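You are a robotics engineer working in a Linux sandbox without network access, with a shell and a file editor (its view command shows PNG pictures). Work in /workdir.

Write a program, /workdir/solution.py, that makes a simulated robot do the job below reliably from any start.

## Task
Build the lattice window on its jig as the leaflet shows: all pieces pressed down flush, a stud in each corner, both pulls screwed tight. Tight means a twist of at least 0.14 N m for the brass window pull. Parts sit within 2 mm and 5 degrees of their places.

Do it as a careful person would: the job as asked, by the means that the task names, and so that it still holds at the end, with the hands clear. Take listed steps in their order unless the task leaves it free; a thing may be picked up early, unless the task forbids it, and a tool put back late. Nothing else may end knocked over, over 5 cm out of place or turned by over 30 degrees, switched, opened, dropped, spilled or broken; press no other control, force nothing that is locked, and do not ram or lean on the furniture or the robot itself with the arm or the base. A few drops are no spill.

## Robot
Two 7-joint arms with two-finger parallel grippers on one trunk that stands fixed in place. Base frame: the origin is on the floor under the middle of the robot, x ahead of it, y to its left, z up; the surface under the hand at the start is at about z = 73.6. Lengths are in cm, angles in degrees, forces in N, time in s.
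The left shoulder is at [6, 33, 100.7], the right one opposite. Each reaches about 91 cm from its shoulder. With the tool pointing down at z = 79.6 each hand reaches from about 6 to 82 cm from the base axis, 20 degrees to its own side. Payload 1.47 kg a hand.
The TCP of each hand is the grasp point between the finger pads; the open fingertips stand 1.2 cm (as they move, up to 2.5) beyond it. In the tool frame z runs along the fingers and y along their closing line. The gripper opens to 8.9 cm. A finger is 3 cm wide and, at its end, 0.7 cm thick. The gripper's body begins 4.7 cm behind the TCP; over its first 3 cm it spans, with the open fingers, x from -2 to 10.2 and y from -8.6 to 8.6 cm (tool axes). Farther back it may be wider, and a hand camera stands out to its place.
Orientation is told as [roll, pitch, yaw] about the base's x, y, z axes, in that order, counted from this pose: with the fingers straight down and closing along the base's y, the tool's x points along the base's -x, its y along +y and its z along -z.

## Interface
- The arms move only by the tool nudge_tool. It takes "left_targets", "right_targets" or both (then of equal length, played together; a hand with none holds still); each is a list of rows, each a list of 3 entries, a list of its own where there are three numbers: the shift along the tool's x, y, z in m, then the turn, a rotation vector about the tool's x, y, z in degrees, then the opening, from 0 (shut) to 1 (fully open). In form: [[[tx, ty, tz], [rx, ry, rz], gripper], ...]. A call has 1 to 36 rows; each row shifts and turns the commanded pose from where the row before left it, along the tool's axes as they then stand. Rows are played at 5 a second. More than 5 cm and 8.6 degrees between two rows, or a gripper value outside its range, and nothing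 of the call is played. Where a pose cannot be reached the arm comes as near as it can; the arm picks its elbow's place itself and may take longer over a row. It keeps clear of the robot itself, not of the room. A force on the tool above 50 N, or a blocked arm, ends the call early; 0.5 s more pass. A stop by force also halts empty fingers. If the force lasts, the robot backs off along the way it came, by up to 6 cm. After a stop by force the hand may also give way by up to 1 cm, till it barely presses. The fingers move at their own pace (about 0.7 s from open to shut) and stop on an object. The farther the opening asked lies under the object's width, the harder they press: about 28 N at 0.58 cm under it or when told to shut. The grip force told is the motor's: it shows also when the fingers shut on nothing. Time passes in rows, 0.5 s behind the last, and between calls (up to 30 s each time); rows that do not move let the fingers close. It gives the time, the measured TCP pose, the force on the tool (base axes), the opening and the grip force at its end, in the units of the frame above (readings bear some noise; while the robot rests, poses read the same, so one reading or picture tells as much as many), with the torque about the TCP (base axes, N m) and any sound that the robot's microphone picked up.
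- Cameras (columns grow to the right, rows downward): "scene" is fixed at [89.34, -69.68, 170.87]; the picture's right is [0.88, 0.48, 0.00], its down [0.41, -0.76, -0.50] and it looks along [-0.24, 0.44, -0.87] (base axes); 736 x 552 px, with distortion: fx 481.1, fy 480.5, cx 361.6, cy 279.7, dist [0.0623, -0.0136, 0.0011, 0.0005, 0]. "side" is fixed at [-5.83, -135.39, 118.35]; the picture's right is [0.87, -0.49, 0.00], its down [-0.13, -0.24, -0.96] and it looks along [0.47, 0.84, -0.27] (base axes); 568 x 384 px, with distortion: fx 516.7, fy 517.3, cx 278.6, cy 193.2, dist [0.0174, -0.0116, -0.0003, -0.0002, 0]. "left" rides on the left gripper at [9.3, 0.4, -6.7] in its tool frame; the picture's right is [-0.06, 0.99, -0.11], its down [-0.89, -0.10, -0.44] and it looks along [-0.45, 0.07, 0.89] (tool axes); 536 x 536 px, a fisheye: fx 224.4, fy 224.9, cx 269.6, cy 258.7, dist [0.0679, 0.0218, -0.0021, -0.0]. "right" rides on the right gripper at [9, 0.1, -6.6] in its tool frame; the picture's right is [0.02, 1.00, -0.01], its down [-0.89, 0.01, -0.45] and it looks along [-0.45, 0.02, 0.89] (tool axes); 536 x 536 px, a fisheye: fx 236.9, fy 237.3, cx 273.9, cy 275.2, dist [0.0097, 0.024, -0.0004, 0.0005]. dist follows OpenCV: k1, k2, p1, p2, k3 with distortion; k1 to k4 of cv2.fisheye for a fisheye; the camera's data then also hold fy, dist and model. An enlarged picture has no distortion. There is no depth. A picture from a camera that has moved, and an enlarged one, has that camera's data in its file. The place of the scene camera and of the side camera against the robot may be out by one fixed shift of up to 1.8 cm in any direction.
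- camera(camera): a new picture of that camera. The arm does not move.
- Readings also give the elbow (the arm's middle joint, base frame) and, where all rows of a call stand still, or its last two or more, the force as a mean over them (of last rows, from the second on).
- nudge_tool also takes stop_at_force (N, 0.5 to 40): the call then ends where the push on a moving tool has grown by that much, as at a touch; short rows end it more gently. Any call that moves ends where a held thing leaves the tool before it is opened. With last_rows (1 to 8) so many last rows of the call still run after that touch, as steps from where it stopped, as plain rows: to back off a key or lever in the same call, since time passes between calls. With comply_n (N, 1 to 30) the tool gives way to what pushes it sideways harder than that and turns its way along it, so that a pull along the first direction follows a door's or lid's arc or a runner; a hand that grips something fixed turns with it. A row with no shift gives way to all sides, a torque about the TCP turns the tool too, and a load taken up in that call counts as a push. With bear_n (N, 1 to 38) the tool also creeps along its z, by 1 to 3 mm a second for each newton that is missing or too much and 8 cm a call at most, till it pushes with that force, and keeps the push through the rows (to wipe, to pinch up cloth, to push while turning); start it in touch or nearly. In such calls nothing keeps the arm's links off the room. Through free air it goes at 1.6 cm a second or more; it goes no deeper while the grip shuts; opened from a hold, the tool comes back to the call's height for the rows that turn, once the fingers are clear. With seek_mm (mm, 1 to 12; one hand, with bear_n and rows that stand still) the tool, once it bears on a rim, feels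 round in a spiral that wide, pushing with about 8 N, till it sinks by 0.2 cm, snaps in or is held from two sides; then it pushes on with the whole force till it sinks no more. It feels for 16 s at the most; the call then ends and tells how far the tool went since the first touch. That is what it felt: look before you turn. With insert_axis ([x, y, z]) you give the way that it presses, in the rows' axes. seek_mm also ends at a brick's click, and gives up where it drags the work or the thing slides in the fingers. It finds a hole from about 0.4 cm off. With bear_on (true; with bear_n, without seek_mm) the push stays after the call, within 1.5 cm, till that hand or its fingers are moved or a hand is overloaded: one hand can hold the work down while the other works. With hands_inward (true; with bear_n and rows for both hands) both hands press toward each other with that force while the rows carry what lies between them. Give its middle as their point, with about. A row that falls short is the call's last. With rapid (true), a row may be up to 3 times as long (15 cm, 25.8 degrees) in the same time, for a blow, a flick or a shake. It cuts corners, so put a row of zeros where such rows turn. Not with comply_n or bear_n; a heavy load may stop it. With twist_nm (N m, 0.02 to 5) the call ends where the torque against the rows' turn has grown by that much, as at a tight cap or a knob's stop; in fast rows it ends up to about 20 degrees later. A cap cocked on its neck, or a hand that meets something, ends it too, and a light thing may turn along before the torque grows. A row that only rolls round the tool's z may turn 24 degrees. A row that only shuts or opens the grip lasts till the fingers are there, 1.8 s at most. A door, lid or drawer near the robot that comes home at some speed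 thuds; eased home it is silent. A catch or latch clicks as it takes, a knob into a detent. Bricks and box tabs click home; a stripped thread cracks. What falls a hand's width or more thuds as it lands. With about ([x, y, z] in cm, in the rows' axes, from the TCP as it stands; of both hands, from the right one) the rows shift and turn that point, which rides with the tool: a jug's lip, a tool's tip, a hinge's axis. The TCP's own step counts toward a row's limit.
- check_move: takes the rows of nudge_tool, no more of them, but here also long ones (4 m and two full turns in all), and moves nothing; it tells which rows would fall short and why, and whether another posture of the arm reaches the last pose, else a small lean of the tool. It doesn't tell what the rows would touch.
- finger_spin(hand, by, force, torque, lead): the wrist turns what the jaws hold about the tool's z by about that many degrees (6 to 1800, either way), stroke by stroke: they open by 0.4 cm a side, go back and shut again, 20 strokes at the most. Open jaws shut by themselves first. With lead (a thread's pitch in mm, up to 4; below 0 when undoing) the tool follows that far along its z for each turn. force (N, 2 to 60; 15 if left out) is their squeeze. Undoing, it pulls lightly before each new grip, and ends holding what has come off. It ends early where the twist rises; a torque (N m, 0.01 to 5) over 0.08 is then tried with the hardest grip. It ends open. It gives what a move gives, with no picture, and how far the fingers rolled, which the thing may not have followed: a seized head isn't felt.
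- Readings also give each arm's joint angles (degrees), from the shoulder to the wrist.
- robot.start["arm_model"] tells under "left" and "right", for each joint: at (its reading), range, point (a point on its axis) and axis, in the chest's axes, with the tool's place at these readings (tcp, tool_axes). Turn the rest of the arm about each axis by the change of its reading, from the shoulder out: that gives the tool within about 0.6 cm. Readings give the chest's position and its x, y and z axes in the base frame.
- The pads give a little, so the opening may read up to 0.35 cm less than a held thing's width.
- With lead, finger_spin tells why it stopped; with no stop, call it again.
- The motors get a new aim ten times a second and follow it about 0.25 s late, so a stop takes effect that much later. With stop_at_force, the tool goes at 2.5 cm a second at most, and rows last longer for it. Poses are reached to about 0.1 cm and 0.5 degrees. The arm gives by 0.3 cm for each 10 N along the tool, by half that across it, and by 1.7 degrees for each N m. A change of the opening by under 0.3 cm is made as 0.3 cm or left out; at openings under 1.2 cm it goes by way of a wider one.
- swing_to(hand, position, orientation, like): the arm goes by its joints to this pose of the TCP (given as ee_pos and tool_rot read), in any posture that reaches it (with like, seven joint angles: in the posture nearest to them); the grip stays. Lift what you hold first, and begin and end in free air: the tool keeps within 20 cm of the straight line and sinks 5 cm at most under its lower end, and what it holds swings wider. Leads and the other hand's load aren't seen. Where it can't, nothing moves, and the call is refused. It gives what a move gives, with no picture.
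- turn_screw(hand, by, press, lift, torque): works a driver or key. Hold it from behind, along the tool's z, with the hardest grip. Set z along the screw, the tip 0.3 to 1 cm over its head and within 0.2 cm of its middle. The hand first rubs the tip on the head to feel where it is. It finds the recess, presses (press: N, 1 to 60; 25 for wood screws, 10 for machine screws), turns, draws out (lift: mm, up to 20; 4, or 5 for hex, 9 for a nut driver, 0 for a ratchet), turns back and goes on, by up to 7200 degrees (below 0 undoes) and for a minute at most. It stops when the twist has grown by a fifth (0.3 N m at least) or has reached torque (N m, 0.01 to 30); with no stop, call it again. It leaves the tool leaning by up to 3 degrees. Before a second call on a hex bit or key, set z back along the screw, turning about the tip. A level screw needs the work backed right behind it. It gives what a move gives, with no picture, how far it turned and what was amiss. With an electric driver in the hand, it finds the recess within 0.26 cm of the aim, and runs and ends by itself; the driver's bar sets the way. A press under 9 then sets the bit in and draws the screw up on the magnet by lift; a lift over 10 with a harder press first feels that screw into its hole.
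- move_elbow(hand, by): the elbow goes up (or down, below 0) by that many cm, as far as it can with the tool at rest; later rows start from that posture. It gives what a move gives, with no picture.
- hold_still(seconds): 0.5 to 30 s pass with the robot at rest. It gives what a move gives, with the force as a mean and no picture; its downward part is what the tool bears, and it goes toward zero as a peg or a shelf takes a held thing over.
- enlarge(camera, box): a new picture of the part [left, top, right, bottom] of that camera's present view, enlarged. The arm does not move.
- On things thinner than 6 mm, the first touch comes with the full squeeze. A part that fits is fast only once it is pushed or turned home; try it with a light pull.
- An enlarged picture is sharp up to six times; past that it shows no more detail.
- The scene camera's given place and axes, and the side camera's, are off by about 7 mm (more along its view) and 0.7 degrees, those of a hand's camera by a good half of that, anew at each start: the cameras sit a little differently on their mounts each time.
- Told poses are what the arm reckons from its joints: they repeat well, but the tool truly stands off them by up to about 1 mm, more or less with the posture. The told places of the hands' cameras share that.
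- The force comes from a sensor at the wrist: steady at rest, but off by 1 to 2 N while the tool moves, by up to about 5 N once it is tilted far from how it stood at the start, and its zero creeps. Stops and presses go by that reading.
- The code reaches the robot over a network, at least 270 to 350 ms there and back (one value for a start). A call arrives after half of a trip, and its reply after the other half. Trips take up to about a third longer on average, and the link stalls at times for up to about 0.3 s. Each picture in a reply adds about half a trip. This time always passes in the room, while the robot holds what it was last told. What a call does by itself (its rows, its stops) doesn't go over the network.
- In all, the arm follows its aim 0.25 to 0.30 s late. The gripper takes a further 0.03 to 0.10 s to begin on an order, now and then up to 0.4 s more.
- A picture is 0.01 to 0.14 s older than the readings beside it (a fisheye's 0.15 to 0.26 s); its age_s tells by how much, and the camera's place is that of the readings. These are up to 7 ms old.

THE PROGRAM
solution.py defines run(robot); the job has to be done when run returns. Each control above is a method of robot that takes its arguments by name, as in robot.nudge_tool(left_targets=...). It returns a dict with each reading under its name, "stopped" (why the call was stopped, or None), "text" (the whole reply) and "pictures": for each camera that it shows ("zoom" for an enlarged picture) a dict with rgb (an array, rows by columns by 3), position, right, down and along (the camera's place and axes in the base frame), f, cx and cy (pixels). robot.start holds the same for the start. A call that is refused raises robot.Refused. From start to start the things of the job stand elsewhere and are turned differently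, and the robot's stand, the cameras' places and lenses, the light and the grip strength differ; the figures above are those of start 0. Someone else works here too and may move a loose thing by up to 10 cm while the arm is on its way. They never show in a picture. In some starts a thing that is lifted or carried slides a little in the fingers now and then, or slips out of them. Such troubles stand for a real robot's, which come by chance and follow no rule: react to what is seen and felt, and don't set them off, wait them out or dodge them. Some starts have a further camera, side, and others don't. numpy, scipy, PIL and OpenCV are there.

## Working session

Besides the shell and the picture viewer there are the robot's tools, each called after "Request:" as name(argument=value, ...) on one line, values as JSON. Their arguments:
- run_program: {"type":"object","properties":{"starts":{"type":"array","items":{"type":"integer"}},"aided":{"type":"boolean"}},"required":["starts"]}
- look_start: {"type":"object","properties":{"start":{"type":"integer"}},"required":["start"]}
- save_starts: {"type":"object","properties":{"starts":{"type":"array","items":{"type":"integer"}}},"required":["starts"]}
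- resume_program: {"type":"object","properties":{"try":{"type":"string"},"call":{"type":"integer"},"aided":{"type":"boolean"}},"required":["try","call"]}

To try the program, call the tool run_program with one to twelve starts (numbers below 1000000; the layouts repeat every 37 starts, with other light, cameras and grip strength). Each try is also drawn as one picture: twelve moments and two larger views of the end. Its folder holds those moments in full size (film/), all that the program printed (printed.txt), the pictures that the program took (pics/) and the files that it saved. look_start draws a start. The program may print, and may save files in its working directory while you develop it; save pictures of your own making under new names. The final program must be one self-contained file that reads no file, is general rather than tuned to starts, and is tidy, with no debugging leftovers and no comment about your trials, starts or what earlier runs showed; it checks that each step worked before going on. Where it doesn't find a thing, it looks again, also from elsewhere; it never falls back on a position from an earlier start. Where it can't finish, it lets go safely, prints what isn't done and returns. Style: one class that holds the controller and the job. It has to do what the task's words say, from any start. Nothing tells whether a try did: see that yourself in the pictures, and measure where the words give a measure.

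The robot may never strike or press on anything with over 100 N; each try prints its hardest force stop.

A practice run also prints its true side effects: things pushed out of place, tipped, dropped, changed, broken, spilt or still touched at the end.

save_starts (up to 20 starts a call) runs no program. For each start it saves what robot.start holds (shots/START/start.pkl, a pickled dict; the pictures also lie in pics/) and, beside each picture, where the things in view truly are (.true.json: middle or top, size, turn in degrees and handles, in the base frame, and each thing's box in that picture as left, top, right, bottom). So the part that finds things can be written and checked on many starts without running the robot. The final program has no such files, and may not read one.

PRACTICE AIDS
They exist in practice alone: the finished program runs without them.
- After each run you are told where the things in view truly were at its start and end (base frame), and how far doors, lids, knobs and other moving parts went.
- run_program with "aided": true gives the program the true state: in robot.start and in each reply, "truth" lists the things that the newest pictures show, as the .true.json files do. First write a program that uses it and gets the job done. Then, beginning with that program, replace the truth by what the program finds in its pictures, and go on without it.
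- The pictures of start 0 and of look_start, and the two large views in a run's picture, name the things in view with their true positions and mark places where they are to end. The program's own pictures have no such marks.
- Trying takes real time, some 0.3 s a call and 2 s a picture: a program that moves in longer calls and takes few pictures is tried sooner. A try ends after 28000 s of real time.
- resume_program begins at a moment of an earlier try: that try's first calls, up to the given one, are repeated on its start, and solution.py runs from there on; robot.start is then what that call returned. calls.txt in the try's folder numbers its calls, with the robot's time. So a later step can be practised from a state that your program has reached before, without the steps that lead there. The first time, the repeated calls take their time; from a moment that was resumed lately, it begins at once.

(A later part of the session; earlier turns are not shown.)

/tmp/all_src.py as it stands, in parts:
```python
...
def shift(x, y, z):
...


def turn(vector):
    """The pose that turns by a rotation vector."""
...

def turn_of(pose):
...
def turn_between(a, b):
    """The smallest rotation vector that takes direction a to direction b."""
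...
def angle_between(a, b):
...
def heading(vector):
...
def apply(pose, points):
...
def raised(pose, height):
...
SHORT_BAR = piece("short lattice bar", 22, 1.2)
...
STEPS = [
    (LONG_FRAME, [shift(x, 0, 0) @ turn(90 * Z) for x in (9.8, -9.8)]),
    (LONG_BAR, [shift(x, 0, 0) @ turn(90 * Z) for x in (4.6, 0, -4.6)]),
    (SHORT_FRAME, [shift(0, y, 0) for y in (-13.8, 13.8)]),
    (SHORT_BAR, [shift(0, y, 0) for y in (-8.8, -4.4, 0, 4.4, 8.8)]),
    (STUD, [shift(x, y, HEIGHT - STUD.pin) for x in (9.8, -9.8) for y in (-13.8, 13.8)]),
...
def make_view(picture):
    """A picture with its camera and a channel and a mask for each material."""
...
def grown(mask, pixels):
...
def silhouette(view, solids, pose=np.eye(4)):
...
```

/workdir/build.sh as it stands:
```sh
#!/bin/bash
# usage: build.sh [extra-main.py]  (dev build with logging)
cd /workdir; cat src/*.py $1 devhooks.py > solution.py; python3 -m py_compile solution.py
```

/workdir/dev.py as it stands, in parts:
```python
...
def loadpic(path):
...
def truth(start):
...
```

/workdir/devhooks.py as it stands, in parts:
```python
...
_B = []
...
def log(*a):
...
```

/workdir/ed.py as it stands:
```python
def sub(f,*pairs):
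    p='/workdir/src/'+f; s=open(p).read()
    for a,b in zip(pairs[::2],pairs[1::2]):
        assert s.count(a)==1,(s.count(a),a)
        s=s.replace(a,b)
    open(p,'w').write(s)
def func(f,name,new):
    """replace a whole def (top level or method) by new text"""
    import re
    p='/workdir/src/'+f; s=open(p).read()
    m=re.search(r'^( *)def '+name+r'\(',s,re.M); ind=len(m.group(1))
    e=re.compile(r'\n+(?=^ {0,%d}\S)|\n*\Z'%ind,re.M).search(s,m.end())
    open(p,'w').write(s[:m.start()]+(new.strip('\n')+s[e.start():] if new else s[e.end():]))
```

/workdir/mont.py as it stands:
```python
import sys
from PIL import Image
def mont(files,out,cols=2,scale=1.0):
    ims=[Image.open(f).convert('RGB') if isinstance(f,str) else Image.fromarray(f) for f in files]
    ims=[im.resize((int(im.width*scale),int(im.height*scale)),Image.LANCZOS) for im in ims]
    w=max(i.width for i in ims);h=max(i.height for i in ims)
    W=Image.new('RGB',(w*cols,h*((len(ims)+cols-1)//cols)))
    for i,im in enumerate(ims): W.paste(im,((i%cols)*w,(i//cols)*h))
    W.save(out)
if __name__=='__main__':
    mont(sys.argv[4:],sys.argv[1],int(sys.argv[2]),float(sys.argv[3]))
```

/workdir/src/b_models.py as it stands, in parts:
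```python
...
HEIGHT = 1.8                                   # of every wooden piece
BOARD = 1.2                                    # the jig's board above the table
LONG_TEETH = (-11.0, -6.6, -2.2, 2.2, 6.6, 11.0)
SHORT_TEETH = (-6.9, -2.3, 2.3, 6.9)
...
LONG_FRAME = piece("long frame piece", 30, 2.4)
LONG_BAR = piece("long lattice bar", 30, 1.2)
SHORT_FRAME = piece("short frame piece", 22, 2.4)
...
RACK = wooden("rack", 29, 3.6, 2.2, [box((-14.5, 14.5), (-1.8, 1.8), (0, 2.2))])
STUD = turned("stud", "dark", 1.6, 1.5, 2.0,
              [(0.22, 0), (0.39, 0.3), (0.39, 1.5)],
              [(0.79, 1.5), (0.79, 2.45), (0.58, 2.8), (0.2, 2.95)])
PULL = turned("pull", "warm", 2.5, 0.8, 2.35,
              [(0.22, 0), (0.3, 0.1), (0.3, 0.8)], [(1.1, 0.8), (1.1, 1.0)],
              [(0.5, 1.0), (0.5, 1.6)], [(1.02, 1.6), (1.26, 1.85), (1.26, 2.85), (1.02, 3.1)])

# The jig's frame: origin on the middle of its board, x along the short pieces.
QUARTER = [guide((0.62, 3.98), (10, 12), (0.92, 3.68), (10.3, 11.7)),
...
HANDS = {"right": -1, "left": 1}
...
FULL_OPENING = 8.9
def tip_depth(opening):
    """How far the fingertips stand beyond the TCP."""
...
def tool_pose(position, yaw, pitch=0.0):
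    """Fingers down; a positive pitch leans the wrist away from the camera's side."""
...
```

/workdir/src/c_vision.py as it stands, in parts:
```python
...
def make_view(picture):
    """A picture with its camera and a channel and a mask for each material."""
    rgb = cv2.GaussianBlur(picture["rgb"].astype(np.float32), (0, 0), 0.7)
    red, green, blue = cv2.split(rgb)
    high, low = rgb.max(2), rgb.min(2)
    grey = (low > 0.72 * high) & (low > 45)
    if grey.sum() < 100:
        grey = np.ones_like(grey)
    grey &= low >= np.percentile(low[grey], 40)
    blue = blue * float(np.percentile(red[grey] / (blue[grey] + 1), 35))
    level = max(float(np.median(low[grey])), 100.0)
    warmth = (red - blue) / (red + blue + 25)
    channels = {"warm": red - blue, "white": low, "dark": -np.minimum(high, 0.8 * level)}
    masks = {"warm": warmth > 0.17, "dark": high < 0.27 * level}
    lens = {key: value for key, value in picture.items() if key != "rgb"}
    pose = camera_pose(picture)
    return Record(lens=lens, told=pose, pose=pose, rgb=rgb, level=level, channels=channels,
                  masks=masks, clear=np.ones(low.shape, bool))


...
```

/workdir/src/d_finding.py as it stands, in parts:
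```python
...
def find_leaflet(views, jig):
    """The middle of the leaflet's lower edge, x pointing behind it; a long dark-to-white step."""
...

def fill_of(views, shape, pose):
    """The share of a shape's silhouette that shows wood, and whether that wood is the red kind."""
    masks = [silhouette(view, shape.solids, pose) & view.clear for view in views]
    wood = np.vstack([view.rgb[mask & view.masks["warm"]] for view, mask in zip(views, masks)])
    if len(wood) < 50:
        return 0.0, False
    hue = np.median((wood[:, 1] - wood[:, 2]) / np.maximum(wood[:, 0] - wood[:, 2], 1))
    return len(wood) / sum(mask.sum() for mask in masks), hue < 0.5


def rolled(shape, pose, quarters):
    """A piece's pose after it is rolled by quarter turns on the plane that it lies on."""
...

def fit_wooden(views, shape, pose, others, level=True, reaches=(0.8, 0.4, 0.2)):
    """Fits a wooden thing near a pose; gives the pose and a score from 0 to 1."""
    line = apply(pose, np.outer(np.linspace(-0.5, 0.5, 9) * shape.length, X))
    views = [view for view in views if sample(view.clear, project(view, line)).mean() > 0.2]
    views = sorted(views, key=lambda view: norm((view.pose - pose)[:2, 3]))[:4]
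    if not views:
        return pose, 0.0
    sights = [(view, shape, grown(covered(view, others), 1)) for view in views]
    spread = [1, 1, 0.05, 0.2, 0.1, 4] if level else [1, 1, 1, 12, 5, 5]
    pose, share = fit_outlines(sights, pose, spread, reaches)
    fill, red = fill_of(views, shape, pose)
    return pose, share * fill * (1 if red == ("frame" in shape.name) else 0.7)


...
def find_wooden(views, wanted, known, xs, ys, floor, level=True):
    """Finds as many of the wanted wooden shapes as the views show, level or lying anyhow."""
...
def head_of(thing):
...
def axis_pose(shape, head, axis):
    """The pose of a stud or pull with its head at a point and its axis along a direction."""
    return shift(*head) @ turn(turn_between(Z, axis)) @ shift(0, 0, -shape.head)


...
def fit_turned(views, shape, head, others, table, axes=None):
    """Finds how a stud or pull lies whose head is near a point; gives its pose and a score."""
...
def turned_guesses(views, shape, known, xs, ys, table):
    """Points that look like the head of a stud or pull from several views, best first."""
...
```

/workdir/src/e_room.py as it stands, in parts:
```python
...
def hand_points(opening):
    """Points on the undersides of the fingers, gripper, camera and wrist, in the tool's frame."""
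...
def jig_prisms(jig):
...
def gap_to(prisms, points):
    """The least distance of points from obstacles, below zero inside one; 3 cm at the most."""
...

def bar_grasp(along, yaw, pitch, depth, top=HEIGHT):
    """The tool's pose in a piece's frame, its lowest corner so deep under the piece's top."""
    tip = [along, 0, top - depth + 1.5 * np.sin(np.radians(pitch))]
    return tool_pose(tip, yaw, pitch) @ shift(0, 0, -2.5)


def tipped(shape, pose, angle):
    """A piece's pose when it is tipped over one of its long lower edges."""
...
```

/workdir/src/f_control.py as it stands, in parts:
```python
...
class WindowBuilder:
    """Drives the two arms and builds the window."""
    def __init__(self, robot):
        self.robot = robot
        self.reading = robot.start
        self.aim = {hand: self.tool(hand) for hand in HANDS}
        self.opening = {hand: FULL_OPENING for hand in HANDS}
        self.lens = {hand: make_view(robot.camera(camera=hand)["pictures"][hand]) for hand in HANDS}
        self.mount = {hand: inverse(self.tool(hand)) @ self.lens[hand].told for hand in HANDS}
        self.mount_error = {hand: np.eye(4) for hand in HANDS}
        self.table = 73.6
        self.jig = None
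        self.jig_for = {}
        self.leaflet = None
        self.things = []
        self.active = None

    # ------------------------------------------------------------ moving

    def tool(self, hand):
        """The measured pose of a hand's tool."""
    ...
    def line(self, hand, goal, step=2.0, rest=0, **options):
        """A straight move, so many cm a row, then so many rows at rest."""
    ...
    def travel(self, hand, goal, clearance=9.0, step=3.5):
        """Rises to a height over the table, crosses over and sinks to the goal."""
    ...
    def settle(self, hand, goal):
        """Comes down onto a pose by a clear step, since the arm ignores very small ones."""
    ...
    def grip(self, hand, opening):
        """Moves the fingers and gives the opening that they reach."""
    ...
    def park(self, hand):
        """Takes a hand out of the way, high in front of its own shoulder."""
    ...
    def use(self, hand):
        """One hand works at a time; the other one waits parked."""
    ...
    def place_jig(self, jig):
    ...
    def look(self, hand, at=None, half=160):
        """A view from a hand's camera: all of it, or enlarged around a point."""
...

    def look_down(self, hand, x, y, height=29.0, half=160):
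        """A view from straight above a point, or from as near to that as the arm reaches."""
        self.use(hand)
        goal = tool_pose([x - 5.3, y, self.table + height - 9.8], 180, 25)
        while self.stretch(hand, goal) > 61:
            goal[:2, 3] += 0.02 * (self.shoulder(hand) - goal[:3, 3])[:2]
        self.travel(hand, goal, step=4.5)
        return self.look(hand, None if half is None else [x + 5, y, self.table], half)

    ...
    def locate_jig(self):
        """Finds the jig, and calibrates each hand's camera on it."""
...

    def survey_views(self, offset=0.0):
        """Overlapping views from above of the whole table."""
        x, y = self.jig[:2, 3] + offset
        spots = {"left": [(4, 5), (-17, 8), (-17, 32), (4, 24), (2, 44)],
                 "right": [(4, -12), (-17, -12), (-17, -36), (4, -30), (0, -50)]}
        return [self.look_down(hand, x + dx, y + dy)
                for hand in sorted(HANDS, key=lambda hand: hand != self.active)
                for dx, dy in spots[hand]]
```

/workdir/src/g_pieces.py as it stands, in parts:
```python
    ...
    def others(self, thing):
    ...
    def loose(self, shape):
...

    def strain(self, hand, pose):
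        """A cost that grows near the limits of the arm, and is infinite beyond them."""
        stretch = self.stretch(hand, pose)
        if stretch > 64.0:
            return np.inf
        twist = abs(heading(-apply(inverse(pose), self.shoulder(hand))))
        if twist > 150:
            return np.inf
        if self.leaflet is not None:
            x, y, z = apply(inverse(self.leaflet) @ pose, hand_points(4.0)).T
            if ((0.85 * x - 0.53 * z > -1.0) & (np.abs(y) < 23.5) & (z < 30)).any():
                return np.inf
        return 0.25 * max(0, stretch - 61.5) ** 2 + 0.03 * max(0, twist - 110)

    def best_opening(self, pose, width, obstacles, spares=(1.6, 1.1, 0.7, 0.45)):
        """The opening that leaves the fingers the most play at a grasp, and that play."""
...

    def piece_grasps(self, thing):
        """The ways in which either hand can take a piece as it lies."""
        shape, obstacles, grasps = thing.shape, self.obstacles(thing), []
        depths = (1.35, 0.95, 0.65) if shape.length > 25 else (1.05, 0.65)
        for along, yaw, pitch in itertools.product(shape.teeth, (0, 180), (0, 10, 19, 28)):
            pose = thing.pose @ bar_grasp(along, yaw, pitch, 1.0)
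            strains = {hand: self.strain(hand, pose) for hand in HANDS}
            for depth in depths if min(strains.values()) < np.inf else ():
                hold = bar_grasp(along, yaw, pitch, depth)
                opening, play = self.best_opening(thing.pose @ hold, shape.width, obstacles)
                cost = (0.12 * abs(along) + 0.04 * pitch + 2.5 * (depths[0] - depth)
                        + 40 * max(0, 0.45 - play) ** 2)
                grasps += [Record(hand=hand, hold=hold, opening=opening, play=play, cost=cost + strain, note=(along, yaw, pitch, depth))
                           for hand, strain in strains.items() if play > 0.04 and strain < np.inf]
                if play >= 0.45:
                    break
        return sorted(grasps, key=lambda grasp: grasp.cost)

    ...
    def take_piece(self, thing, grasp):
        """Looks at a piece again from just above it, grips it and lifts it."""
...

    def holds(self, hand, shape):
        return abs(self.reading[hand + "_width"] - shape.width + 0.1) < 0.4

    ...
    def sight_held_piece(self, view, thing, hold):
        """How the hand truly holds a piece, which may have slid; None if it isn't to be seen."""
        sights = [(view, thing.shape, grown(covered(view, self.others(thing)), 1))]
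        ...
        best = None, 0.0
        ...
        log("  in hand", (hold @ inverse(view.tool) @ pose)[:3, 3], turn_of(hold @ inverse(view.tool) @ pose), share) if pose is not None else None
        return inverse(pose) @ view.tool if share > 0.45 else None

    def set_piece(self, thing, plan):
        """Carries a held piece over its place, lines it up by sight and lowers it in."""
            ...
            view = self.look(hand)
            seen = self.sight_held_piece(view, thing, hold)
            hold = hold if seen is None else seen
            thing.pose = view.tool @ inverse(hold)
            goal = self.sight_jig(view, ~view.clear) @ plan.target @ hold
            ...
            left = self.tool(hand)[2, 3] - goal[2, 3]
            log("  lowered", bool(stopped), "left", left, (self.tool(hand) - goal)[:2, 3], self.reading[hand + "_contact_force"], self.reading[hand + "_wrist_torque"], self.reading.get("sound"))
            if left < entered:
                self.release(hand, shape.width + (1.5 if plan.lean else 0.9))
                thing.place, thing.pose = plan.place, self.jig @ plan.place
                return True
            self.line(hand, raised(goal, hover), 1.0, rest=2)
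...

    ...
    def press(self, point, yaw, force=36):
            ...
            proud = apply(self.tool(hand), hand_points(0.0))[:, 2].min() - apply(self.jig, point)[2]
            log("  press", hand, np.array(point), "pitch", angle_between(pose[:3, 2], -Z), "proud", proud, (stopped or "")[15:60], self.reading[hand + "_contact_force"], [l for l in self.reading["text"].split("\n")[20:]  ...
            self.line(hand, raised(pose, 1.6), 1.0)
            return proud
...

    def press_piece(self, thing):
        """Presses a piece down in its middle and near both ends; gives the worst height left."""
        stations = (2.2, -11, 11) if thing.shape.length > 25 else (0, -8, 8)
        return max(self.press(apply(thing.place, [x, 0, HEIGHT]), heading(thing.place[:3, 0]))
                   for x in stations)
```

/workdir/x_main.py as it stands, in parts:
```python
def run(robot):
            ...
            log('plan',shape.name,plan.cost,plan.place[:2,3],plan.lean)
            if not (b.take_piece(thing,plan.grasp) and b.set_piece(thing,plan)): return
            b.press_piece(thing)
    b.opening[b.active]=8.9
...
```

View /workdir/m1.png

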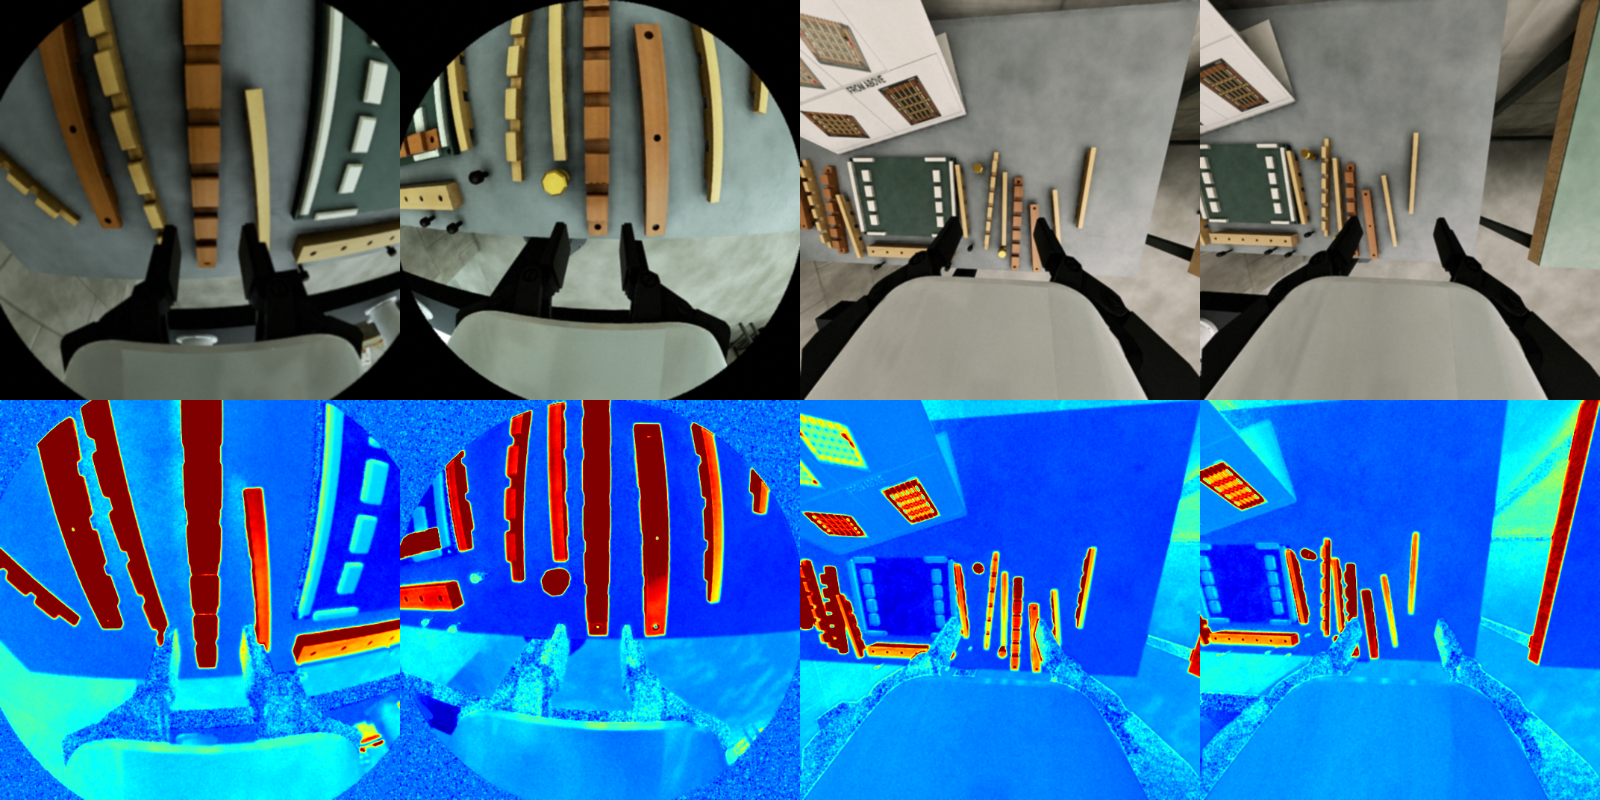

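```bash
cd /workdir && cat > t4.py <<'E'
from dev import *
SH={s.name:s for s,_ in STEPS}
for st in range(20):
    T=truth(st); out=[]
    for cam in ('left','right'):
        v=make_view(loadpic(f'shots/{st}/pics/000_{cam}.png'))
        r=v.rgb[...,0]; w=v.channels['warm']/(2*r-v.channels['warm']+25); hi=v.rgb.max(2)/v.level
        near=np.zeros(w.shape,bool); bars=[]
        for th in T:
            sh=SH.get(th['name'])
            if sh is None: continue
            pose=shift(*th['centre'][:2],th['foot_top_z'][0])@turn(th['yaw']*Z)
            m=silhouette(v,sh.solids,pose); near|=m
            if sh is SHORT_BAR and m.sum()>300 and (w[m]>0.08).mean()>0.5: bars.append(np.percentile(w[m&(w>0.08)],40))
        ring=grown(near,14)&~grown(near,7); ring[300:]=False; ring&=hi>0.15
        out.append('tab w %5.2f %5.2f hi %.2f %.2f bar %.2f lev %3.0f'%(*np.percentile(w[ring],[50,90]),*np.percentile(hi[ring],[10,50]),min(bars+[9]),v.level))
    print(st,' | '.join(out))
E
python3 t4.py
```

```text
0 tab w  0.00  0.02 hi 0.57 0.85 bar 0.28 lev 122 | tab w  0.00  0.01 hi 0.57 0.95 bar 0.25 lev 156
1 tab w  0.01  0.02 hi 0.65 0.82 bar 0.25 lev 131 | tab w  0.01  0.02 hi 0.60 0.88 bar 0.20 lev 169
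2 tab w -0.00  0.02 hi 0.45 0.73 bar 0.28 lev 135 | tab w -0.02  0.01 hi 0.58 0.91 bar 0.24 lev 139
3 tab w -0.03 -0.02 hi 0.81 1.00 bar 0.22 lev 155 | tab w -0.01  0.00 hi 0.52 0.75 bar 0.22 lev 157
4 tab w -0.00  0.01 hi 0.62 0.92 bar 0.27 lev 145 | tab w  0.00  0.04 hi 0.56 0.88 bar 0.20 lev 184
5 tab w  0.01  0.03 hi 0.57 0.77 bar 0.25 lev 130 | tab w  0.01  0.02 hi 0.59 0.87 bar 0.24 lev 155
6 tab w -0.00  0.01 hi 0.59 0.79 bar 0.21 lev 115 | tab w  0.00  0.05 hi 0.50 0.75 bar 0.22 lev 123
7 tab w  0.00  0.01 hi 0.74 0.86 bar 0.26 lev 124 | tab w  0.00  0.01 hi 0.53 0.71 bar 0.22 lev 150
8 tab w -0.04 -0.03 hi 0.81 0.88 bar 9.00 lev 145 | tab w -0.00  0.22 hi 0.76 0.88 bar 0.22 lev 153
9 tab w  0.00  0.02 hi 0.37 0.78 bar 0.20 lev 131 | tab w  0.00  0.03 hi 0.59 0.84 bar 0.20 lev 143
10 tab w  0.01  0.01 hi 0.62 0.79 bar 0.19 lev 128 | tab w -0.00  0.01 hi 0.56 0.71 bar 0.20 lev 153
11 tab w -0.00  0.00 hi 0.51 0.88 bar 0.26 lev 128 | tab w  0.00  0.02 hi 0.39 0.69 bar 0.19 lev 159
12 tab w -0.00  0.01 hi 0.47 0.62 bar 0.29 lev 115 | tab w -0.01 -0.00 hi 0.48 0.74 bar 0.25 lev 141
13 tab w -0.00  0.02 hi 0.65 0.88 bar 0.21 lev 153 | tab w  0.00  0.02 hi 0.54 0.80 bar 0.21 lev 142
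14 tab w -0.01  0.02 hi 0.61 0.81 bar 0.20 lev 129 | tab w -0.00  0.01 hi 0.60 0.89 bar 0.24 lev 183
15 tab w -0.01  0.00 hi 0.60 0.80 bar 0.20 lev 147 | tab w -0.00  0.00 hi 0.59 0.97 bar 0.24 lev 149
16 tab w -0.02  0.25 hi 0.63 0.81 bar 0.19 lev 130 | tab w -0.01 -0.01 hi 0.66 0.95 bar 0.25 lev 154
17 tab w -0.01  0.03 hi 0.55 0.78 bar 0.25 lev 139 | tab w -0.01  0.01 hi 0.45 0.85 bar 0.23 lev 141
18 tab w -0.01  0.00 hi 0.63 0.85 bar 0.25 lev 129 | tab w -0.00  0.05 hi 0.64 0.93 bar 0.26 lev 149
19 tab w  0.00  0.01 hi 0.67 0.83 bar 0.20 lev 126 | tab w  0.01  0.03 hi 0.59 0.81 bar 0.23 lev 153
```

```bash
cd /workdir && python3 - <<'E'
from ed import *
sub('c_vision.py','warmth > 0.17','warmth > 0.13')
func('d_finding.py','fill_of','''
def fill_of(views, shape, pose):
    """The share of a shape's silhouette that shows wood."""
    masks = [silhouette(view, shape.solids, pose) & view.clear for view in views]
    wood = sum((mask & view.masks["warm"]).sum() for view, mask in zip(views, masks))
    return wood / max(sum(mask.sum() for mask in masks), 50)
''')
sub('d_finding.py','''    fill, red = fill_of(views, shape, pose)
    return pose, share * fill * (1 if red == ("frame" in shape.name) else 0.7)''','''    return pose, share * fill_of(views, shape, pose)''')
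sub('g_pieces.py',''', [l for l in self.reading["text"].split("\\n")[20:] if "stopped" not in l])''',''', self.reading.get("sound"))''')
s=open('x_main.py').read()
s=s.replace("if not (b.take_piece(thing,plan.grasp) and b.set_piece(thing,plan)): return","if not ((b.take_piece(thing,plan.grasp) or b.take_piece(thing,plan.grasp)) and b.set_piece(thing,plan)): return")
s=s.replace("b.press_piece(thing)","if shape.length<25: b.press_piece(thing)")
open('x_main.py','w').write(s)
E
./build.sh x_main.py
cat > pr.sh <<'E'
#!/bin/bash
# pr.sh run [grep-pattern] [width]
grep -v '^ *$' /workdir/runs/$1*/printed.txt -h | grep -E "${2:-.}" | cut -c1-${3:-200}
E
chmod +x pr.sh
```

```text
(no output)
```

Request:
run_program(starts=[18], aided=true)

```text
start 18: the program ran to its end; ended at 345 s after 176 calls; force stops 0; side effects: none; picture: runs/009_start18/film.png
truly, at the start (base frame, cm): long frame piece middle [58.3, -35.4, 74.5], turned 179.0 degrees; long frame piece middle [61.8, 25.0, 74.5], turned -4.0 degrees; long lattice bar middle [63.9, 30.9, 74.5], turned 2.0 degrees; long lattice bar middle [65.4, -27.5, 74.5], turned -6.0 degrees; long lattice bar middle [68.8, 49.8, 74.5], turned 34.0 degrees; short frame piece middle [54.8, -41.1, 74.5], turned -175.0 degrees; short frame piece middle [67.1, 35.4, 74.5], turned 177.0 degrees; short lattice bar middle [63.7, -31.6, 74.5], turned 0.0 degrees; short lattice bar middle [57.1, 19.6, 74.5], turned -173.0 degrees; short lattice bar middle [65.8, -18.9, 74.5], turned 4.0 degrees; short lattice bar middle [69.8, -54.0, 74.5], turned -2.0 degrees; short lattice bar middle [59.0, -47.2, 74.5], turned 9.0 degrees; iron corner stud middle [44.9, -6.3, 75.1], turned 67.0 degrees; iron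 corner stud middle [51.5, -21.0, 75.1], turned -79.0 degrees; iron corner stud middle [44.1, -13.2, 75.1], turned -140.0 degrees; iron corner stud middle [43.4, 11.5, 75.1], turned -79.0 degrees
truly, at the end (base frame, cm): long frame piece middle [76.6, -0.8, 75.7], turned -90.0 degrees; long frame piece middle [57.0, -0.7, 75.7], turned -90.0 degrees; long lattice bar middle [62.2, -0.7, 75.7], turned -90.0 degrees; long lattice bar middle [71.4, -0.8, 75.7], turned 90.0 degrees; long lattice bar middle [66.8, -0.7, 75.7], turned -90.0 degrees; short frame piece middle [59.3, -38.7, 74.5], turned -172.0 degrees; short frame piece middle [66.9, 13.1, 75.7], turned 180.0 degrees; short lattice bar middle [63.7, -31.6, 74.5], turned 0.0 degrees; short lattice bar middle [57.1, 19.6, 74.5], turned -173.0 degrees; short lattice bar middle [65.8, -18.9, 74.5], turned 4.0 degrees; short lattice bar middle [69.8, -54.0, 74.5], turned -2.0 degrees; short lattice bar middle [59.0, -47.2, 74.5], turned 9.0 degrees; iron corner stud middle [44.9, -6.3, 75.1], turned 67.0 degrees; iron corner stud middle [51.5, -21.0, 75.1], turned -79.0 degrees; iron corner stud middle [44.1, -13.2, 75.1], turned -140.0 degrees; iron corner stud middle [43.4, 11.5, 75.1], turned -79.0 degrees
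1.0
[292]   jig seen [0.07 0.01 0.11] [ 0.05 -0.11 -0.03] 0.78
[303]   lowered False left -0.09 [-0.03 -0.08] [-0.1, -0.2, 0.6] [0.06, 0.15, 0.0] None
[311]   press left [ 0.  13.8  1.8] pitch 0.0 proud -0.01  [-13.5, 5.1, 26.3] None
[317]   press left [-8.  13.8  1.8] pitch 0.0 proud -0.04  [-13.5, 5.9, 29.6] None
[324]   press left [ 8.  13.8  1.8] pitch 10.0 proud 0.0  [-6.8, 2.5, 19.2] None
[326] plan short frame piece 0.28 [  0.  -13.8] 0
[333] take short frame piece right (-2.3, 180, 0, 1.05) 4.0 0.5 moved [-0.1   0.01 -0.01] [-0.01 -0.01 -0.09] 0.99
[341]   closed stopped in row 5 (right hand): the force on the tool changed by as much as was asked; the commanded pose now lies on the row's line, as far along as the tool got 4.05 0.0 [-0.2, -0.3, 0.7] [0.01 0.01 0.94]
[345] take short frame piece right (-2.3, 180, 0, 1.05) 4.0 0.5 moved [-0.03  0.28  0.  ] [ 0.   -0.    2.43] 0.01
```

```bash
cd /workdir && ./pr.sh 009 . 150 | tail -42 | head -34; ls runs/009_start18/pics | tail -3; python3 mont.py m1.png 3 0.8 $(ls runs/009_start18/pics/*.png | tail -3)
```

```text
[111] take long frame piece left (2.2, 0, 0, 1.35) 4.0 0.5 moved [ 0.1   0.02 -0.  ] [-0.    0.03 -0.09] 0.92
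[121]   closed None 2.4 25.2 [0.1, -0.4, 0.2] [-0.01 -0.08 -0.02]
[126]   in hand [-0.01  0.02 -0.02] [-0.3   0.41  0.18] 1.0
[126]   jig seen [-0.    0.05  0.02] [-0.03 -0.02 -0.16] 1.0
[134]   lowered False left 0.04 [-0.01 -0.02] [-0.6, -1.0, 1.3] [-0.21, 0.03, 0.04] None
[138] plan long frame piece 2.64 [9.8 0. ] 7
[145] take long frame piece right (-11.0, 180, 10, 1.35) 4.0 0.5 moved [-0.08  0.02  0.01] [ 0.   -0.   -0.13] 0.99
[155]   closed None 2.4 25.1 [-0.2, -0.1, 0.8] [ 0.02 -0.   -0.09]
[161]   in hand [-0.03 -0.06  0.16] [-0.44 -0.41  0.08] 0.98
[161]   jig seen [-0.01 -0.05  0.01] [ 0.01 -0.06  0.  ] 0.82
[169]   lowered False left 0.19 [0.07 0.01] [1.7, -0.6, 3.0] [-0.04, 0.01, -0.15] None
[173] plan long lattice bar 0.26 [-4.6  0. ] 0
[181] take long lattice bar left (-2.2, 180, 0, 1.35) 2.8 0.5 moved [ 0.1  -0.02  0.01] [-0.01 -0.02 -0.04] 1.0
[191]   closed None 1.2 24.9 [0.2, 0.1, 0.0] [ 0.06 -0.03  0.02]
[197]   in hand [ 0.03 -0.03  0.07] [ 0.17 -0.18  0.16] 0.99
[197]   jig seen [-0.    0.06 -0.  ] [-0.12  0.02 -0.09] 0.83
[202]   lowered False left 0.14 [-0.02 -0.09] [-2.2, 0.1, 5.5] [-0.22, 0.04, 0.05] None
[206] plan long lattice bar 0.93 [4.6 0. ] 0
[214] take long lattice bar right (2.2, 0, 10, 1.35) 2.8 0.5 moved [-0.06 -0.03 -0.01] [-0.03  0.01  0.05] 1.0
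[224]   closed None 1.2 25.1 [0.2, 0.0, 0.3] [ 0.05 -0.01  0.01]
[230]   in hand [0.06 0.06 0.15] [-0.62 -0.43  0.26] 0.98
[230]   jig seen [ 0.01 -0.05 -0.01] [-0.12 -0.12 -0.08] 0.82
[236]   lowered False left 0.2 [0.03 0.01] [-1.3, -0.2, 5.6] [-0.21, 0.08, -0.05] None
[239] plan long lattice bar 0.26 [0. 0.] 0
[247] take long lattice bar left (-2.2, 180, 0, 1.35) 2.8 0.5 moved [ 0.11 -0.04  0.01] [-0.02 -0.02 -0.06] 0.98
[255]   closed None 1.2 24.6 [-0.1, -0.1, 0.2] [-0.04 -0.01  0.03]
[262]   in hand [ 0.18 -0.03  0.1 ] [ 0.07 -0.18  0.16] 1.0
[262]   jig seen [-0.04  0.04  0.04] [-0.13 -0.1  -0.15] 0.79
[270]   lowered False left 0.12 [ 0.06 -0.07] [1.5, -1.6, 2.8] [-0.23, -0.04, -0.03] None
[273] plan short frame piece 0.28 [ 0.  13.8] 0
[276] take short frame piece left (-2.3, 0, 0, 1.05) 4.0 0.5 moved [-0.01 -0.05 -0.01] [-0.03  0.02 -0.17] 0.99
[286]   closed None 2.4 24.9 [0.4, 0.3, -0.2] [-0.02 -0.    0.04]
[292]   in hand [ 0.02  0.05 -0.14] [-0.32 -0.46  0.17] 1.0
[292]   jig seen [0.07 0.01 0.11] [ 0.05 -0.11 -0.03] 0.78
204_right.png
212_right.json
212_right.png
```

View /workdir/m1.png

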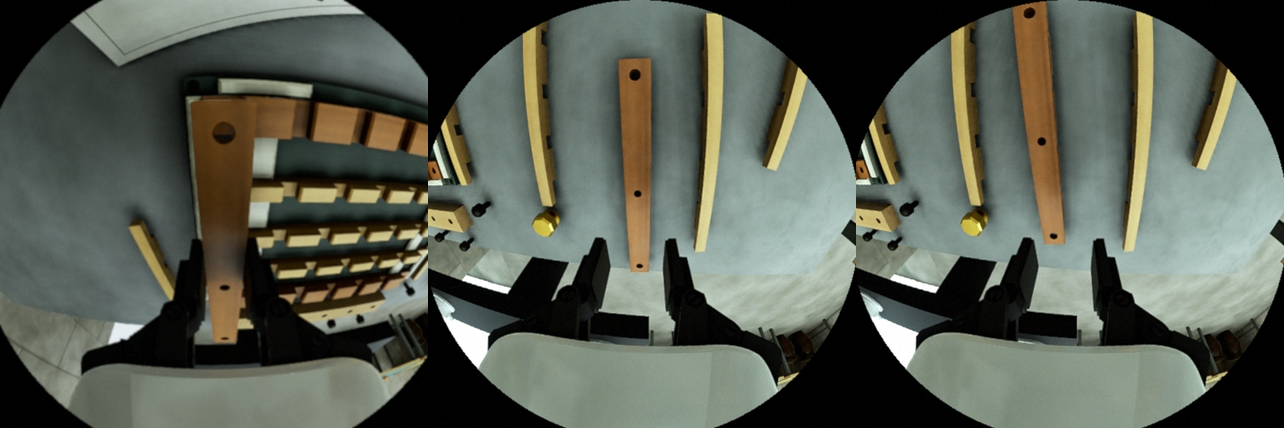

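```bash
cd /workdir && python3 - <<'E'
from ed import *
sub('d_finding.py','''def fit_wooden(''','''def quarters_of(pose):
    """By how many quarter turns a piece lies rolled."""
    return int(round(heading([pose[2, 2], pose[2, 1]]) / 90)) % 4


def fit_wooden(''',
'''    return shift(*head) @ turn(turn_between(Z, axis)) @ shift(0, 0, -shape.head)''',
'''    return (shift(*head) @ turn(heading(axis) * Z) @ turn(angle_between(Z, axis) * Y)
            @ shift(0, 0, -shape.head))''')
s=open('src/d_finding.py').read().rstrip('\n')
s+='''


def find_turned(views, shape, count, known, xs, ys, table):
    """Finds so many studs or pulls, roughly: each is taken to stand upright."""
    found = []
    for score, head in turned_guesses(views, shape, known, xs, ys, table)[:count]:
        log("  guess", shape.name, head, float(score))
        if score > 0.2:
            found.append(Record(shape=shape, pose=axis_pose(shape, head, Z), place=None, rough=True))
    return found


'''
open('src/d_finding.py','w').write(s)
sub('b_models.py','''# The jig's frame''','''LEAFLET = [np.vstack([box((2,), (-21, 21), (3,)), box((17,), (-21, 21), (27,))])]

# The jig's frame''')
func('f_control.py','survey_views','''
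    def survey_views(self):
        """Overlapping views from above of the whole table, from other spots after a setback."""
        x, y = self.jig[:2, 3] + self.chance.uniform(-1, 1, 2) * min(2 * self.setbacks, 5)
        spots = {"left": [(4, 5), (-17, 8), (-17, 32), (4, 24), (2, 44)],
                 "right": [(4, -12), (-17, -12), (-17, -36), (4, -30), (0, -50)]}
        return [self.look_down(hand, x + dx, y + dy)
                for hand in sorted(HANDS, key=lambda hand: hand != self.active)
                for dx, dy in spots[hand]]

    def survey(self):
        """Finds every loose thing anew."""
        views, (x, y) = self.survey_views(), self.jig[:2, 3]
        area = (min(x - 30, 34), x + 38), (y - 78, y + 75)
        if self.leaflet is None:
            self.leaflet = find_leaflet(views, self.jig)
        for view in views if self.leaflet is not None else ():
            view.clear &= ~silhouette(view, LEAFLET, self.leaflet)
        self.things = [thing for thing in self.things if thing.place is not None]
        for height, level in ((0, True), (0.4, False), (1.7, False), (3, False)):
            wanted = [shape for shape in (RACK, LONG_FRAME, LONG_BAR, SHORT_FRAME, SHORT_BAR)
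                      for _ in range(self.missing(shape))]
            self.things += find_wooden(views, wanted, self.things, *area, self.table + height, level)
        for shape in (PULL, STUD):
            self.things += find_turned(views, shape, self.missing(shape), self.things, *area, self.table)
        log("survey missing", [(s.name, self.missing(s)) for s in [RACK] + [s for s, _ in STEPS] if self.missing(s)], "views", views[0].index)

    def inspect(self, thing):
        """Finds just how a stud or pull lies, from three close views; tells whether it is there."""
        head = head_of(thing)
        hand = "left" if head[1] > 0 else "right"
        views = [self.look_down(hand, head[0] + dx, head[1] + dy, 18.5, 60, head)
                 for dx, dy in ((-9, -9), (4, 0), (-9, 9))]
        thing.pose, score = fit_turned(views, thing.shape, head, self.others(thing), self.table)
        log("inspect", thing.shape.name, head_of(thing) - self.table * Z, thing.pose[:3, 2], score, "views", views[0].index)
        thing.rough = False
        return score > 0.5
''')
sub('f_control.py','''        self.active = None
''','''        self.active = None
        self.setbacks = 0
        self.chance = np.random.default_rng(0)
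''',
'''    def look_down(self, hand, x, y, height=29.0, half=160):
        """A view from straight above a point, or from as near to that as the arm reaches."""
        self.use(hand)
''','''    def look_down(self, hand, x, y, height=29.0, half=160, at=None):
        """A view from straight above a point, or from as near to that as the arm reaches."""
        self.use(hand)
        self.opening[hand] = FULL_OPENING
        at = [x + 5, y, self.table] if at is None else at
''','''None if half is None else [x + 5, y, self.table], half)''','''None if half is None else at, half)''')
s=open('src/g_pieces.py').read()
i=s.index('    def piece_grasps('); j=s.index('    def holds(')
s=s[:i]+'''    def whim(self):
        """A random cost that makes the robot try other ways after setbacks."""
        return self.chance.uniform(0, max(self.setbacks - 1, 0))

    def piece_grasps(self, thing):
        """The ways in which either hand can take a piece as it lies."""
        shape, obstacles, grasps = thing.shape, self.obstacles(thing), []
        quarters = quarters_of(thing.pose)
        lying = inverse(rolled(shape, np.eye(4), quarters))
        width, height = (HEIGHT, shape.width) if quarters % 2 else (shape.width, HEIGHT)
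        depths = (1.35, 0.95, 0.65) if shape.length > 25 else (1.05, 0.65)
        for along, yaw, pitch in itertools.product(shape.teeth, (0, 180), (0, 10, 19, 28)):
            pose = thing.pose @ lying @ bar_grasp(along, yaw, pitch, 1.0, height)
            strains = {hand: self.strain(hand, pose) for hand in HANDS}
            for depth in depths if min(strains.values()) < np.inf else ():
                hold = lying @ bar_grasp(along, yaw, pitch, depth, height)
                opening, play = self.best_opening(thing.pose @ hold, width, obstacles)
                cost = (0.12 * abs(along) + 0.04 * pitch + 2.5 * (depths[0] - depth)
                        + 40 * max(0, 0.45 - play) ** 2 + self.whim())
                grasps += [Record(hand=hand, hold=hold, width=width, opening=opening, cost=cost + strain, note=(along, yaw, pitch, depth, round(play, 2)))
                           for hand, strain in strains.items() if play > 0.04 and strain < np.inf]
                if play >= 0.45:
                    break
        grasps.sort(key=lambda grasp: grasp.cost)
        return self.relays(shape, grasps, quarters) if quarters else grasps

    def relays(self, shape, grasps, quarters):
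        """The ways to take a rolled piece the right way up, in the air, from the hand that lifts it."""
        relays = []
        for first, yaw, along, pitch in itertools.product(grasps, (0, 180), shape.teeth, (0, 19)):
            hand = "left" if first.hand == "right" else "right"
            lean = -HANDS[hand] * (90 if quarters == 2 else 45)
            meeting = (shift(50, 0, self.table + 19) @ turn(lean * X) @ turn(yaw * Z)
                       @ shift(-(along + first.hold[0, 3]) / 2, 0, 0))
            hold, giver = bar_grasp(along, 180 - yaw, pitch, 1.05), meeting @ first.hold
            apart = (giver - meeting @ hold)[0, 3]
            if 8 < abs(apart) < 19 and giver[0, 0] > 0 and giver[1, 2] * HANDS[hand] > 0:
                cost = first.cost + 0.12 * abs(along) + 0.04 * pitch
                relays.append(Record(hand=hand, hold=hold, width=shape.width, cost=cost,
                                     first=first, meeting=meeting))
        return sorted(relays, key=lambda relay: relay.cost)

    def piece_plan(self, shape, grasps, place):
        """The best of the grasps to set a piece into a place, tipped if the place is far off."""
        best = Record(cost=np.inf)
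        for grasp in grasps:
            if grasp.cost >= best.cost:
                break
            for end in (place, place @ turn(180 * Z)):
                for lean in (0, 7, 13, 19, 25, 30) if shape.length > 25 else (0,):
                    target = tipped(shape, end, lean * np.sign(end[0, 1]))
                    pose = self.jig @ target @ grasp.hold
                    cost = grasp.cost + 0.13 * lean + self.strain(grasp.hand, raised(pose, 1))
                    if cost < best.cost:
                        best = Record(cost=cost, grasp=grasp, place=place, target=target, lean=lean)
        return best

    def next_piece(self, shape):
        """Shares the free places out among the loose pieces, and gives the easiest move.

        A piece that lies on something comes first. One that no hand can both lift
        and place is laid on top of the lattice, for the other hand to fetch.
        """
        things, places = self.loose(shape), self.free(shape)
        grasps = [self.piece_grasps(thing) for thing in things]
        plans = [[self.piece_plan(shape, ways, place) for place in places] for ways in grasps]
        costs = np.array([[min(plan.cost, 30) + 0.0005 * norm(thing.pose - self.jig @ place) ** 2
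                           - 40 * self.perched(thing) + 100 * (not ways)
                           for plan, place in zip(row, places)]
                          for row, thing, ways in zip(plans, things, grasps)])
        row, column = min(zip(*linear_sum_assignment(costs)), key=lambda pair: costs[pair])
        plan = plans[row][column]
        if plan.cost > 12 and shape.length < 25 and not self.on_jig(things[row]):
            stage = min((shift(0, y, HEIGHT) for y in LONG_TEETH[1:-1]),
                        key=lambda stage: abs((self.jig @ stage)[1, 3]))
            detour = self.piece_plan(shape, grasps[row], stage)
            if detour.cost + 8 < plan.cost:
                plan, detour.place = detour, None
        return things[row], plan

    # ------------------------------------------------------------ the wooden pieces

    def sight_loose(self, hand, thing):
        """Looks at a thing from just above it; tells whether it still lies there."""
        pose, score = fit_wooden([self.look(hand)], thing.shape, thing.pose, self.others(thing))
        log("  seen", (pose - thing.pose)[:3, 3], turn_of(inverse(thing.pose) @ pose), score)
        if score > 0.6:
            thing.pose = pose
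        return score > 0.6

    def take(self, thing, grasp):
        """Comes down on a thing with two looks on the way, grips it and lifts it."""
        hand = grasp.hand
        log("take", thing.shape.name, hand, grasp.note, grasp.opening)
        self.use(hand)
        self.opening[hand] = grasp.opening
        if (self.travel(hand, backed(thing.pose @ grasp.hold, 6.5)) or not self.sight_loose(hand, thing)
                or self.settle(hand, backed(thing.pose @ grasp.hold, 2.4))
                or not self.sight_loose(hand, thing)):
            return False
        pose = thing.pose @ grasp.hold
        stopped = (self.settle(hand, backed(pose, 2.0))
                   or self.line(hand, pose, 0.4, rest=1, stop_at_force=5))
        held = False
        if not stopped or norm((self.tool(hand) - pose)[:3, 3]) < 0.25:
            held = abs(self.grip(hand, 0.0) - grasp.width + 0.1) < 0.35
            if not held:
                self.grip(hand, max(self.reading[hand + "_width"] + 0.5, grasp.opening))
        log("  closed", (stopped or "")[:60], self.reading[hand + "_width"], (self.tool(hand) - pose)[:3, 3])
        lifts = [backed(self.aim[hand], rise) for rise in (0.3, 0.8, 1.5, 2.5, 3.7, 5)]
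        return not self.play(hand, lifts) and held

    def hand_over(self, thing, relay):
        """Passes a held piece to the other hand, which so holds it the right way up."""
        giver, hand, shape = relay.first.hand, relay.hand, thing.shape
        hold = self.sight_held_piece(self.look(giver), thing, relay.first.hold)
        goal = relay.meeting @ relay.hold
        self.opening[hand] = shape.width + 2.5
        if (self.travel(giver, relay.meeting @ hold, clearance=17)
                or self.travel(hand, goal @ shift(0, 0, -9), clearance=17)
                or self.line(hand, goal, 0.5, rest=1, stop_at_force=8)
                or abs(self.grip(hand, 0.0) - shape.width) > 0.4):
            giver, hand = hand, giver
        log("  handed", hand, self.reading["stopped"], [self.reading[h + k] for h in HANDS for k in ("_width", "_contact_force")])
        self.grip(giver, 5.0)
        self.line(giver, self.aim[giver] @ shift(0, 0, -9))
        self.active = giver
        self.use(hand)
        return hand == relay.hand

    def add_piece(self, shape):
        """Moves one loose piece of a shape on towards its place; tells whether that worked."""
        thing, plan = self.next_piece(shape)
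        if plan.cost == np.inf:
            return False
        log("plan", shape.name, plan.cost, plan.target[:3, 3], plan.lean)
        if quarters_of(thing.pose):
            held = self.take(thing, plan.grasp.first) and self.hand_over(thing, plan.grasp)
        else:
            held = self.take(thing, plan.grasp)
        if not held or not self.set_piece(thing, plan):
            return False
        if thing.place is not None and not self.press_piece(thing):
            thing.place = None
            return False
        return True

'''+s[j:]
open('src/g_pieces.py','w').write(s)
sub('g_pieces.py','''    def strain(self''','''    def free(self, shape):
        """The places that still wait for a shape."""
        return [place for kind, places in STEPS if kind is shape for place in places
                if all(thing.place is not place for thing in self.things)]

    def missing(self, shape):
        return (1 if shape is RACK else len(self.free(shape))) - len(self.loose(shape))

    def on_jig(self, thing):
        points = apply(inverse(self.jig) @ thing.pose, np.vstack(thing.shape.solids))
        return ((np.abs(points[:, :2]) < [12.2, 16.2]).all(1) & (points[:, 2] > 0)).mean() > 0.25

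    def perched(self, thing):
        """Whether a piece lies on something other than the table."""
        return apply(thing.pose, HEIGHT / 2 * Z)[2] > self.table + 1.5

    def strain(self''',
'''which may have slid; None if it isn't to be seen."""''','''which may have slid in the fingers."""''',
'''view.tool if share > 0.45 else None''','''view.tool if share > 0.45 else hold''',
'''            seen = self.sight_held_piece(view, thing, hold)
            hold = hold if seen is None else seen
''','''            hold = self.sight_held_piece(view, thing, hold)
''',
'''thing.place, thing.pose = plan.place, self.jig @ plan.place
''','''thing.place, thing.pose = plan.place, self.jig @ plan.target
                self.place_jig(self.jig)
''')
func('g_pieces.py','press','''
    def press(self, thing, point):
        """Presses shut fingertips on a point of a built-in part; gives how proud of it they stop."""
        point, options = apply(thing.place, point), []
        obstacles = np.array([part for part in self.obstacles(thing)
                              if part[7] > self.jig[2, 3] + point[2] + 0.1] + jig_prisms(self.jig))
        for hand, yaw, pitch in itertools.product(HANDS, range(0, 360, 30), (0, 10, 20, 30, 38)):
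            pose = tool_pose(point, yaw, pitch) @ shift(1.4 if pitch else 0, 0, -tip_depth(0))
            strain = self.strain(hand, self.jig @ pose)
            if strain < np.inf and gap_to(obstacles, apply(self.jig @ pose, hand_points(0.0))) > 0.4:
                swing = norm(turn_of(inverse(self.aim[hand]) @ self.jig @ pose))
                options.append((strain + 0.04 * pitch + 0.01 * swing + 2 * (hand != self.active), hand, pose))
        if not options:
            return np.nan
        _, hand, pose = min(options, key=lambda option: option[0])
        self.use(hand)
        pose = self.jig @ pose
        self.opening[hand] = 0.0
        self.travel(hand, raised(pose, 1.8))
        for force in (14, 38):
            self.line(hand, raised(pose, -1.7), 0.35, stop_at_force=force)
            proud = apply(self.tool(hand), hand_points(0.0))[:, 2].min() - apply(self.jig, point)[2]
            log("  press", hand, point, "pitch", angle_between(pose[:3, 2], -Z), "proud", proud, self.reading[hand + "_contact_force"], self.reading.get("sound")) if abs(proud) > 0.07 or thing.shape.turned else None
            if proud < 0.08:
                break
        self.line(hand, raised(self.aim[hand], 2), 1.0)
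        return proud
''')
func('g_pieces.py','press_piece','''
    def press_piece(self, thing):
        """Presses a piece down near both ends; tells whether it is flush there."""
        ends = [[sign * (thing.shape.length / 2 - 3.5), 0, HEIGHT] for sign in (1, -1)]
        return any(not (np.abs([self.press(thing, end) for end in ends]) > FLUSH).any() for _ in range(2))
''')
sub('b_models.py','''LONG_TEETH =''','''FLUSH = 0.25                                   # the most that a seated part may feel proud
LONG_TEETH =''')
sub('e_room.py','''def bar_grasp(''','''def backed(pose, distance):
    """A tool's pose raised along its finger pads, as nearly straight up as they allow."""
    up = Z - pose[2, 1] * pose[:3, 1]
    return shift(*distance * up / norm(up)) @ pose


def bar_grasp(''')
E
cat >> devhooks.py <<'E'
def checkpoint(b, name):
    d = {k: v for k, v in b.__dict__.items() if k not in ("robot", "reading", "lens", "things")}
    d["things"] = [(t.shape.name, t.pose, t.place, getattr(t, "rough", None)) for t in b.things]
    _pk.dump(d, open("ck_%s.pkl" % name, "wb")); log("CHECKPOINT", name, b.reading["clock"])
def restore(robot):
    import base64
    b = WindowBuilder(robot); d = _pk.loads(base64.b64decode(_CK)); _B.append(b)
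    S = {s.name: (s, p) for s, p in STEPS + [(RACK, [])]}
    d["things"] = [Record(shape=S[n][0], pose=p, rough=r, place=None if q is None else [x for x in S[n][1] if np.allclose(x, q, atol=0.5)][0]) for n, p, q, r in d["things"]]
    b.__dict__.update(d); return b
E
cat > build.sh <<'E'
#!/bin/bash
# usage: build.sh [extra-main.py [checkpoint.pkl]]  (dev build with logging)
cd /workdir; cat src/*.py $1 devhooks.py > solution.py
[ -n "$2" ] && echo "_CK='$(base64 -w0 $2)'" >> solution.py
python3 -m py_compile solution.py
E
cat > x_main.py <<'E'

def run(robot):
    b=WindowBuilder(robot)
    for h in HANDS: b.park(h)
    b.locate_jig(); b.survey()
    for shape,places in STEPS[:4]:
        while b.free(shape) and b.setbacks<4:
            if b.loose(shape) and b.add_piece(shape): b.setbacks=0
            else: b.setbacks+=1; b.survey()
    for t in b.loose(STUD)+b.loose(PULL): b.inspect(t)
    checkpoint(b,'pieces')
E
./build.sh x_main.py
```

```text
(no output)
```

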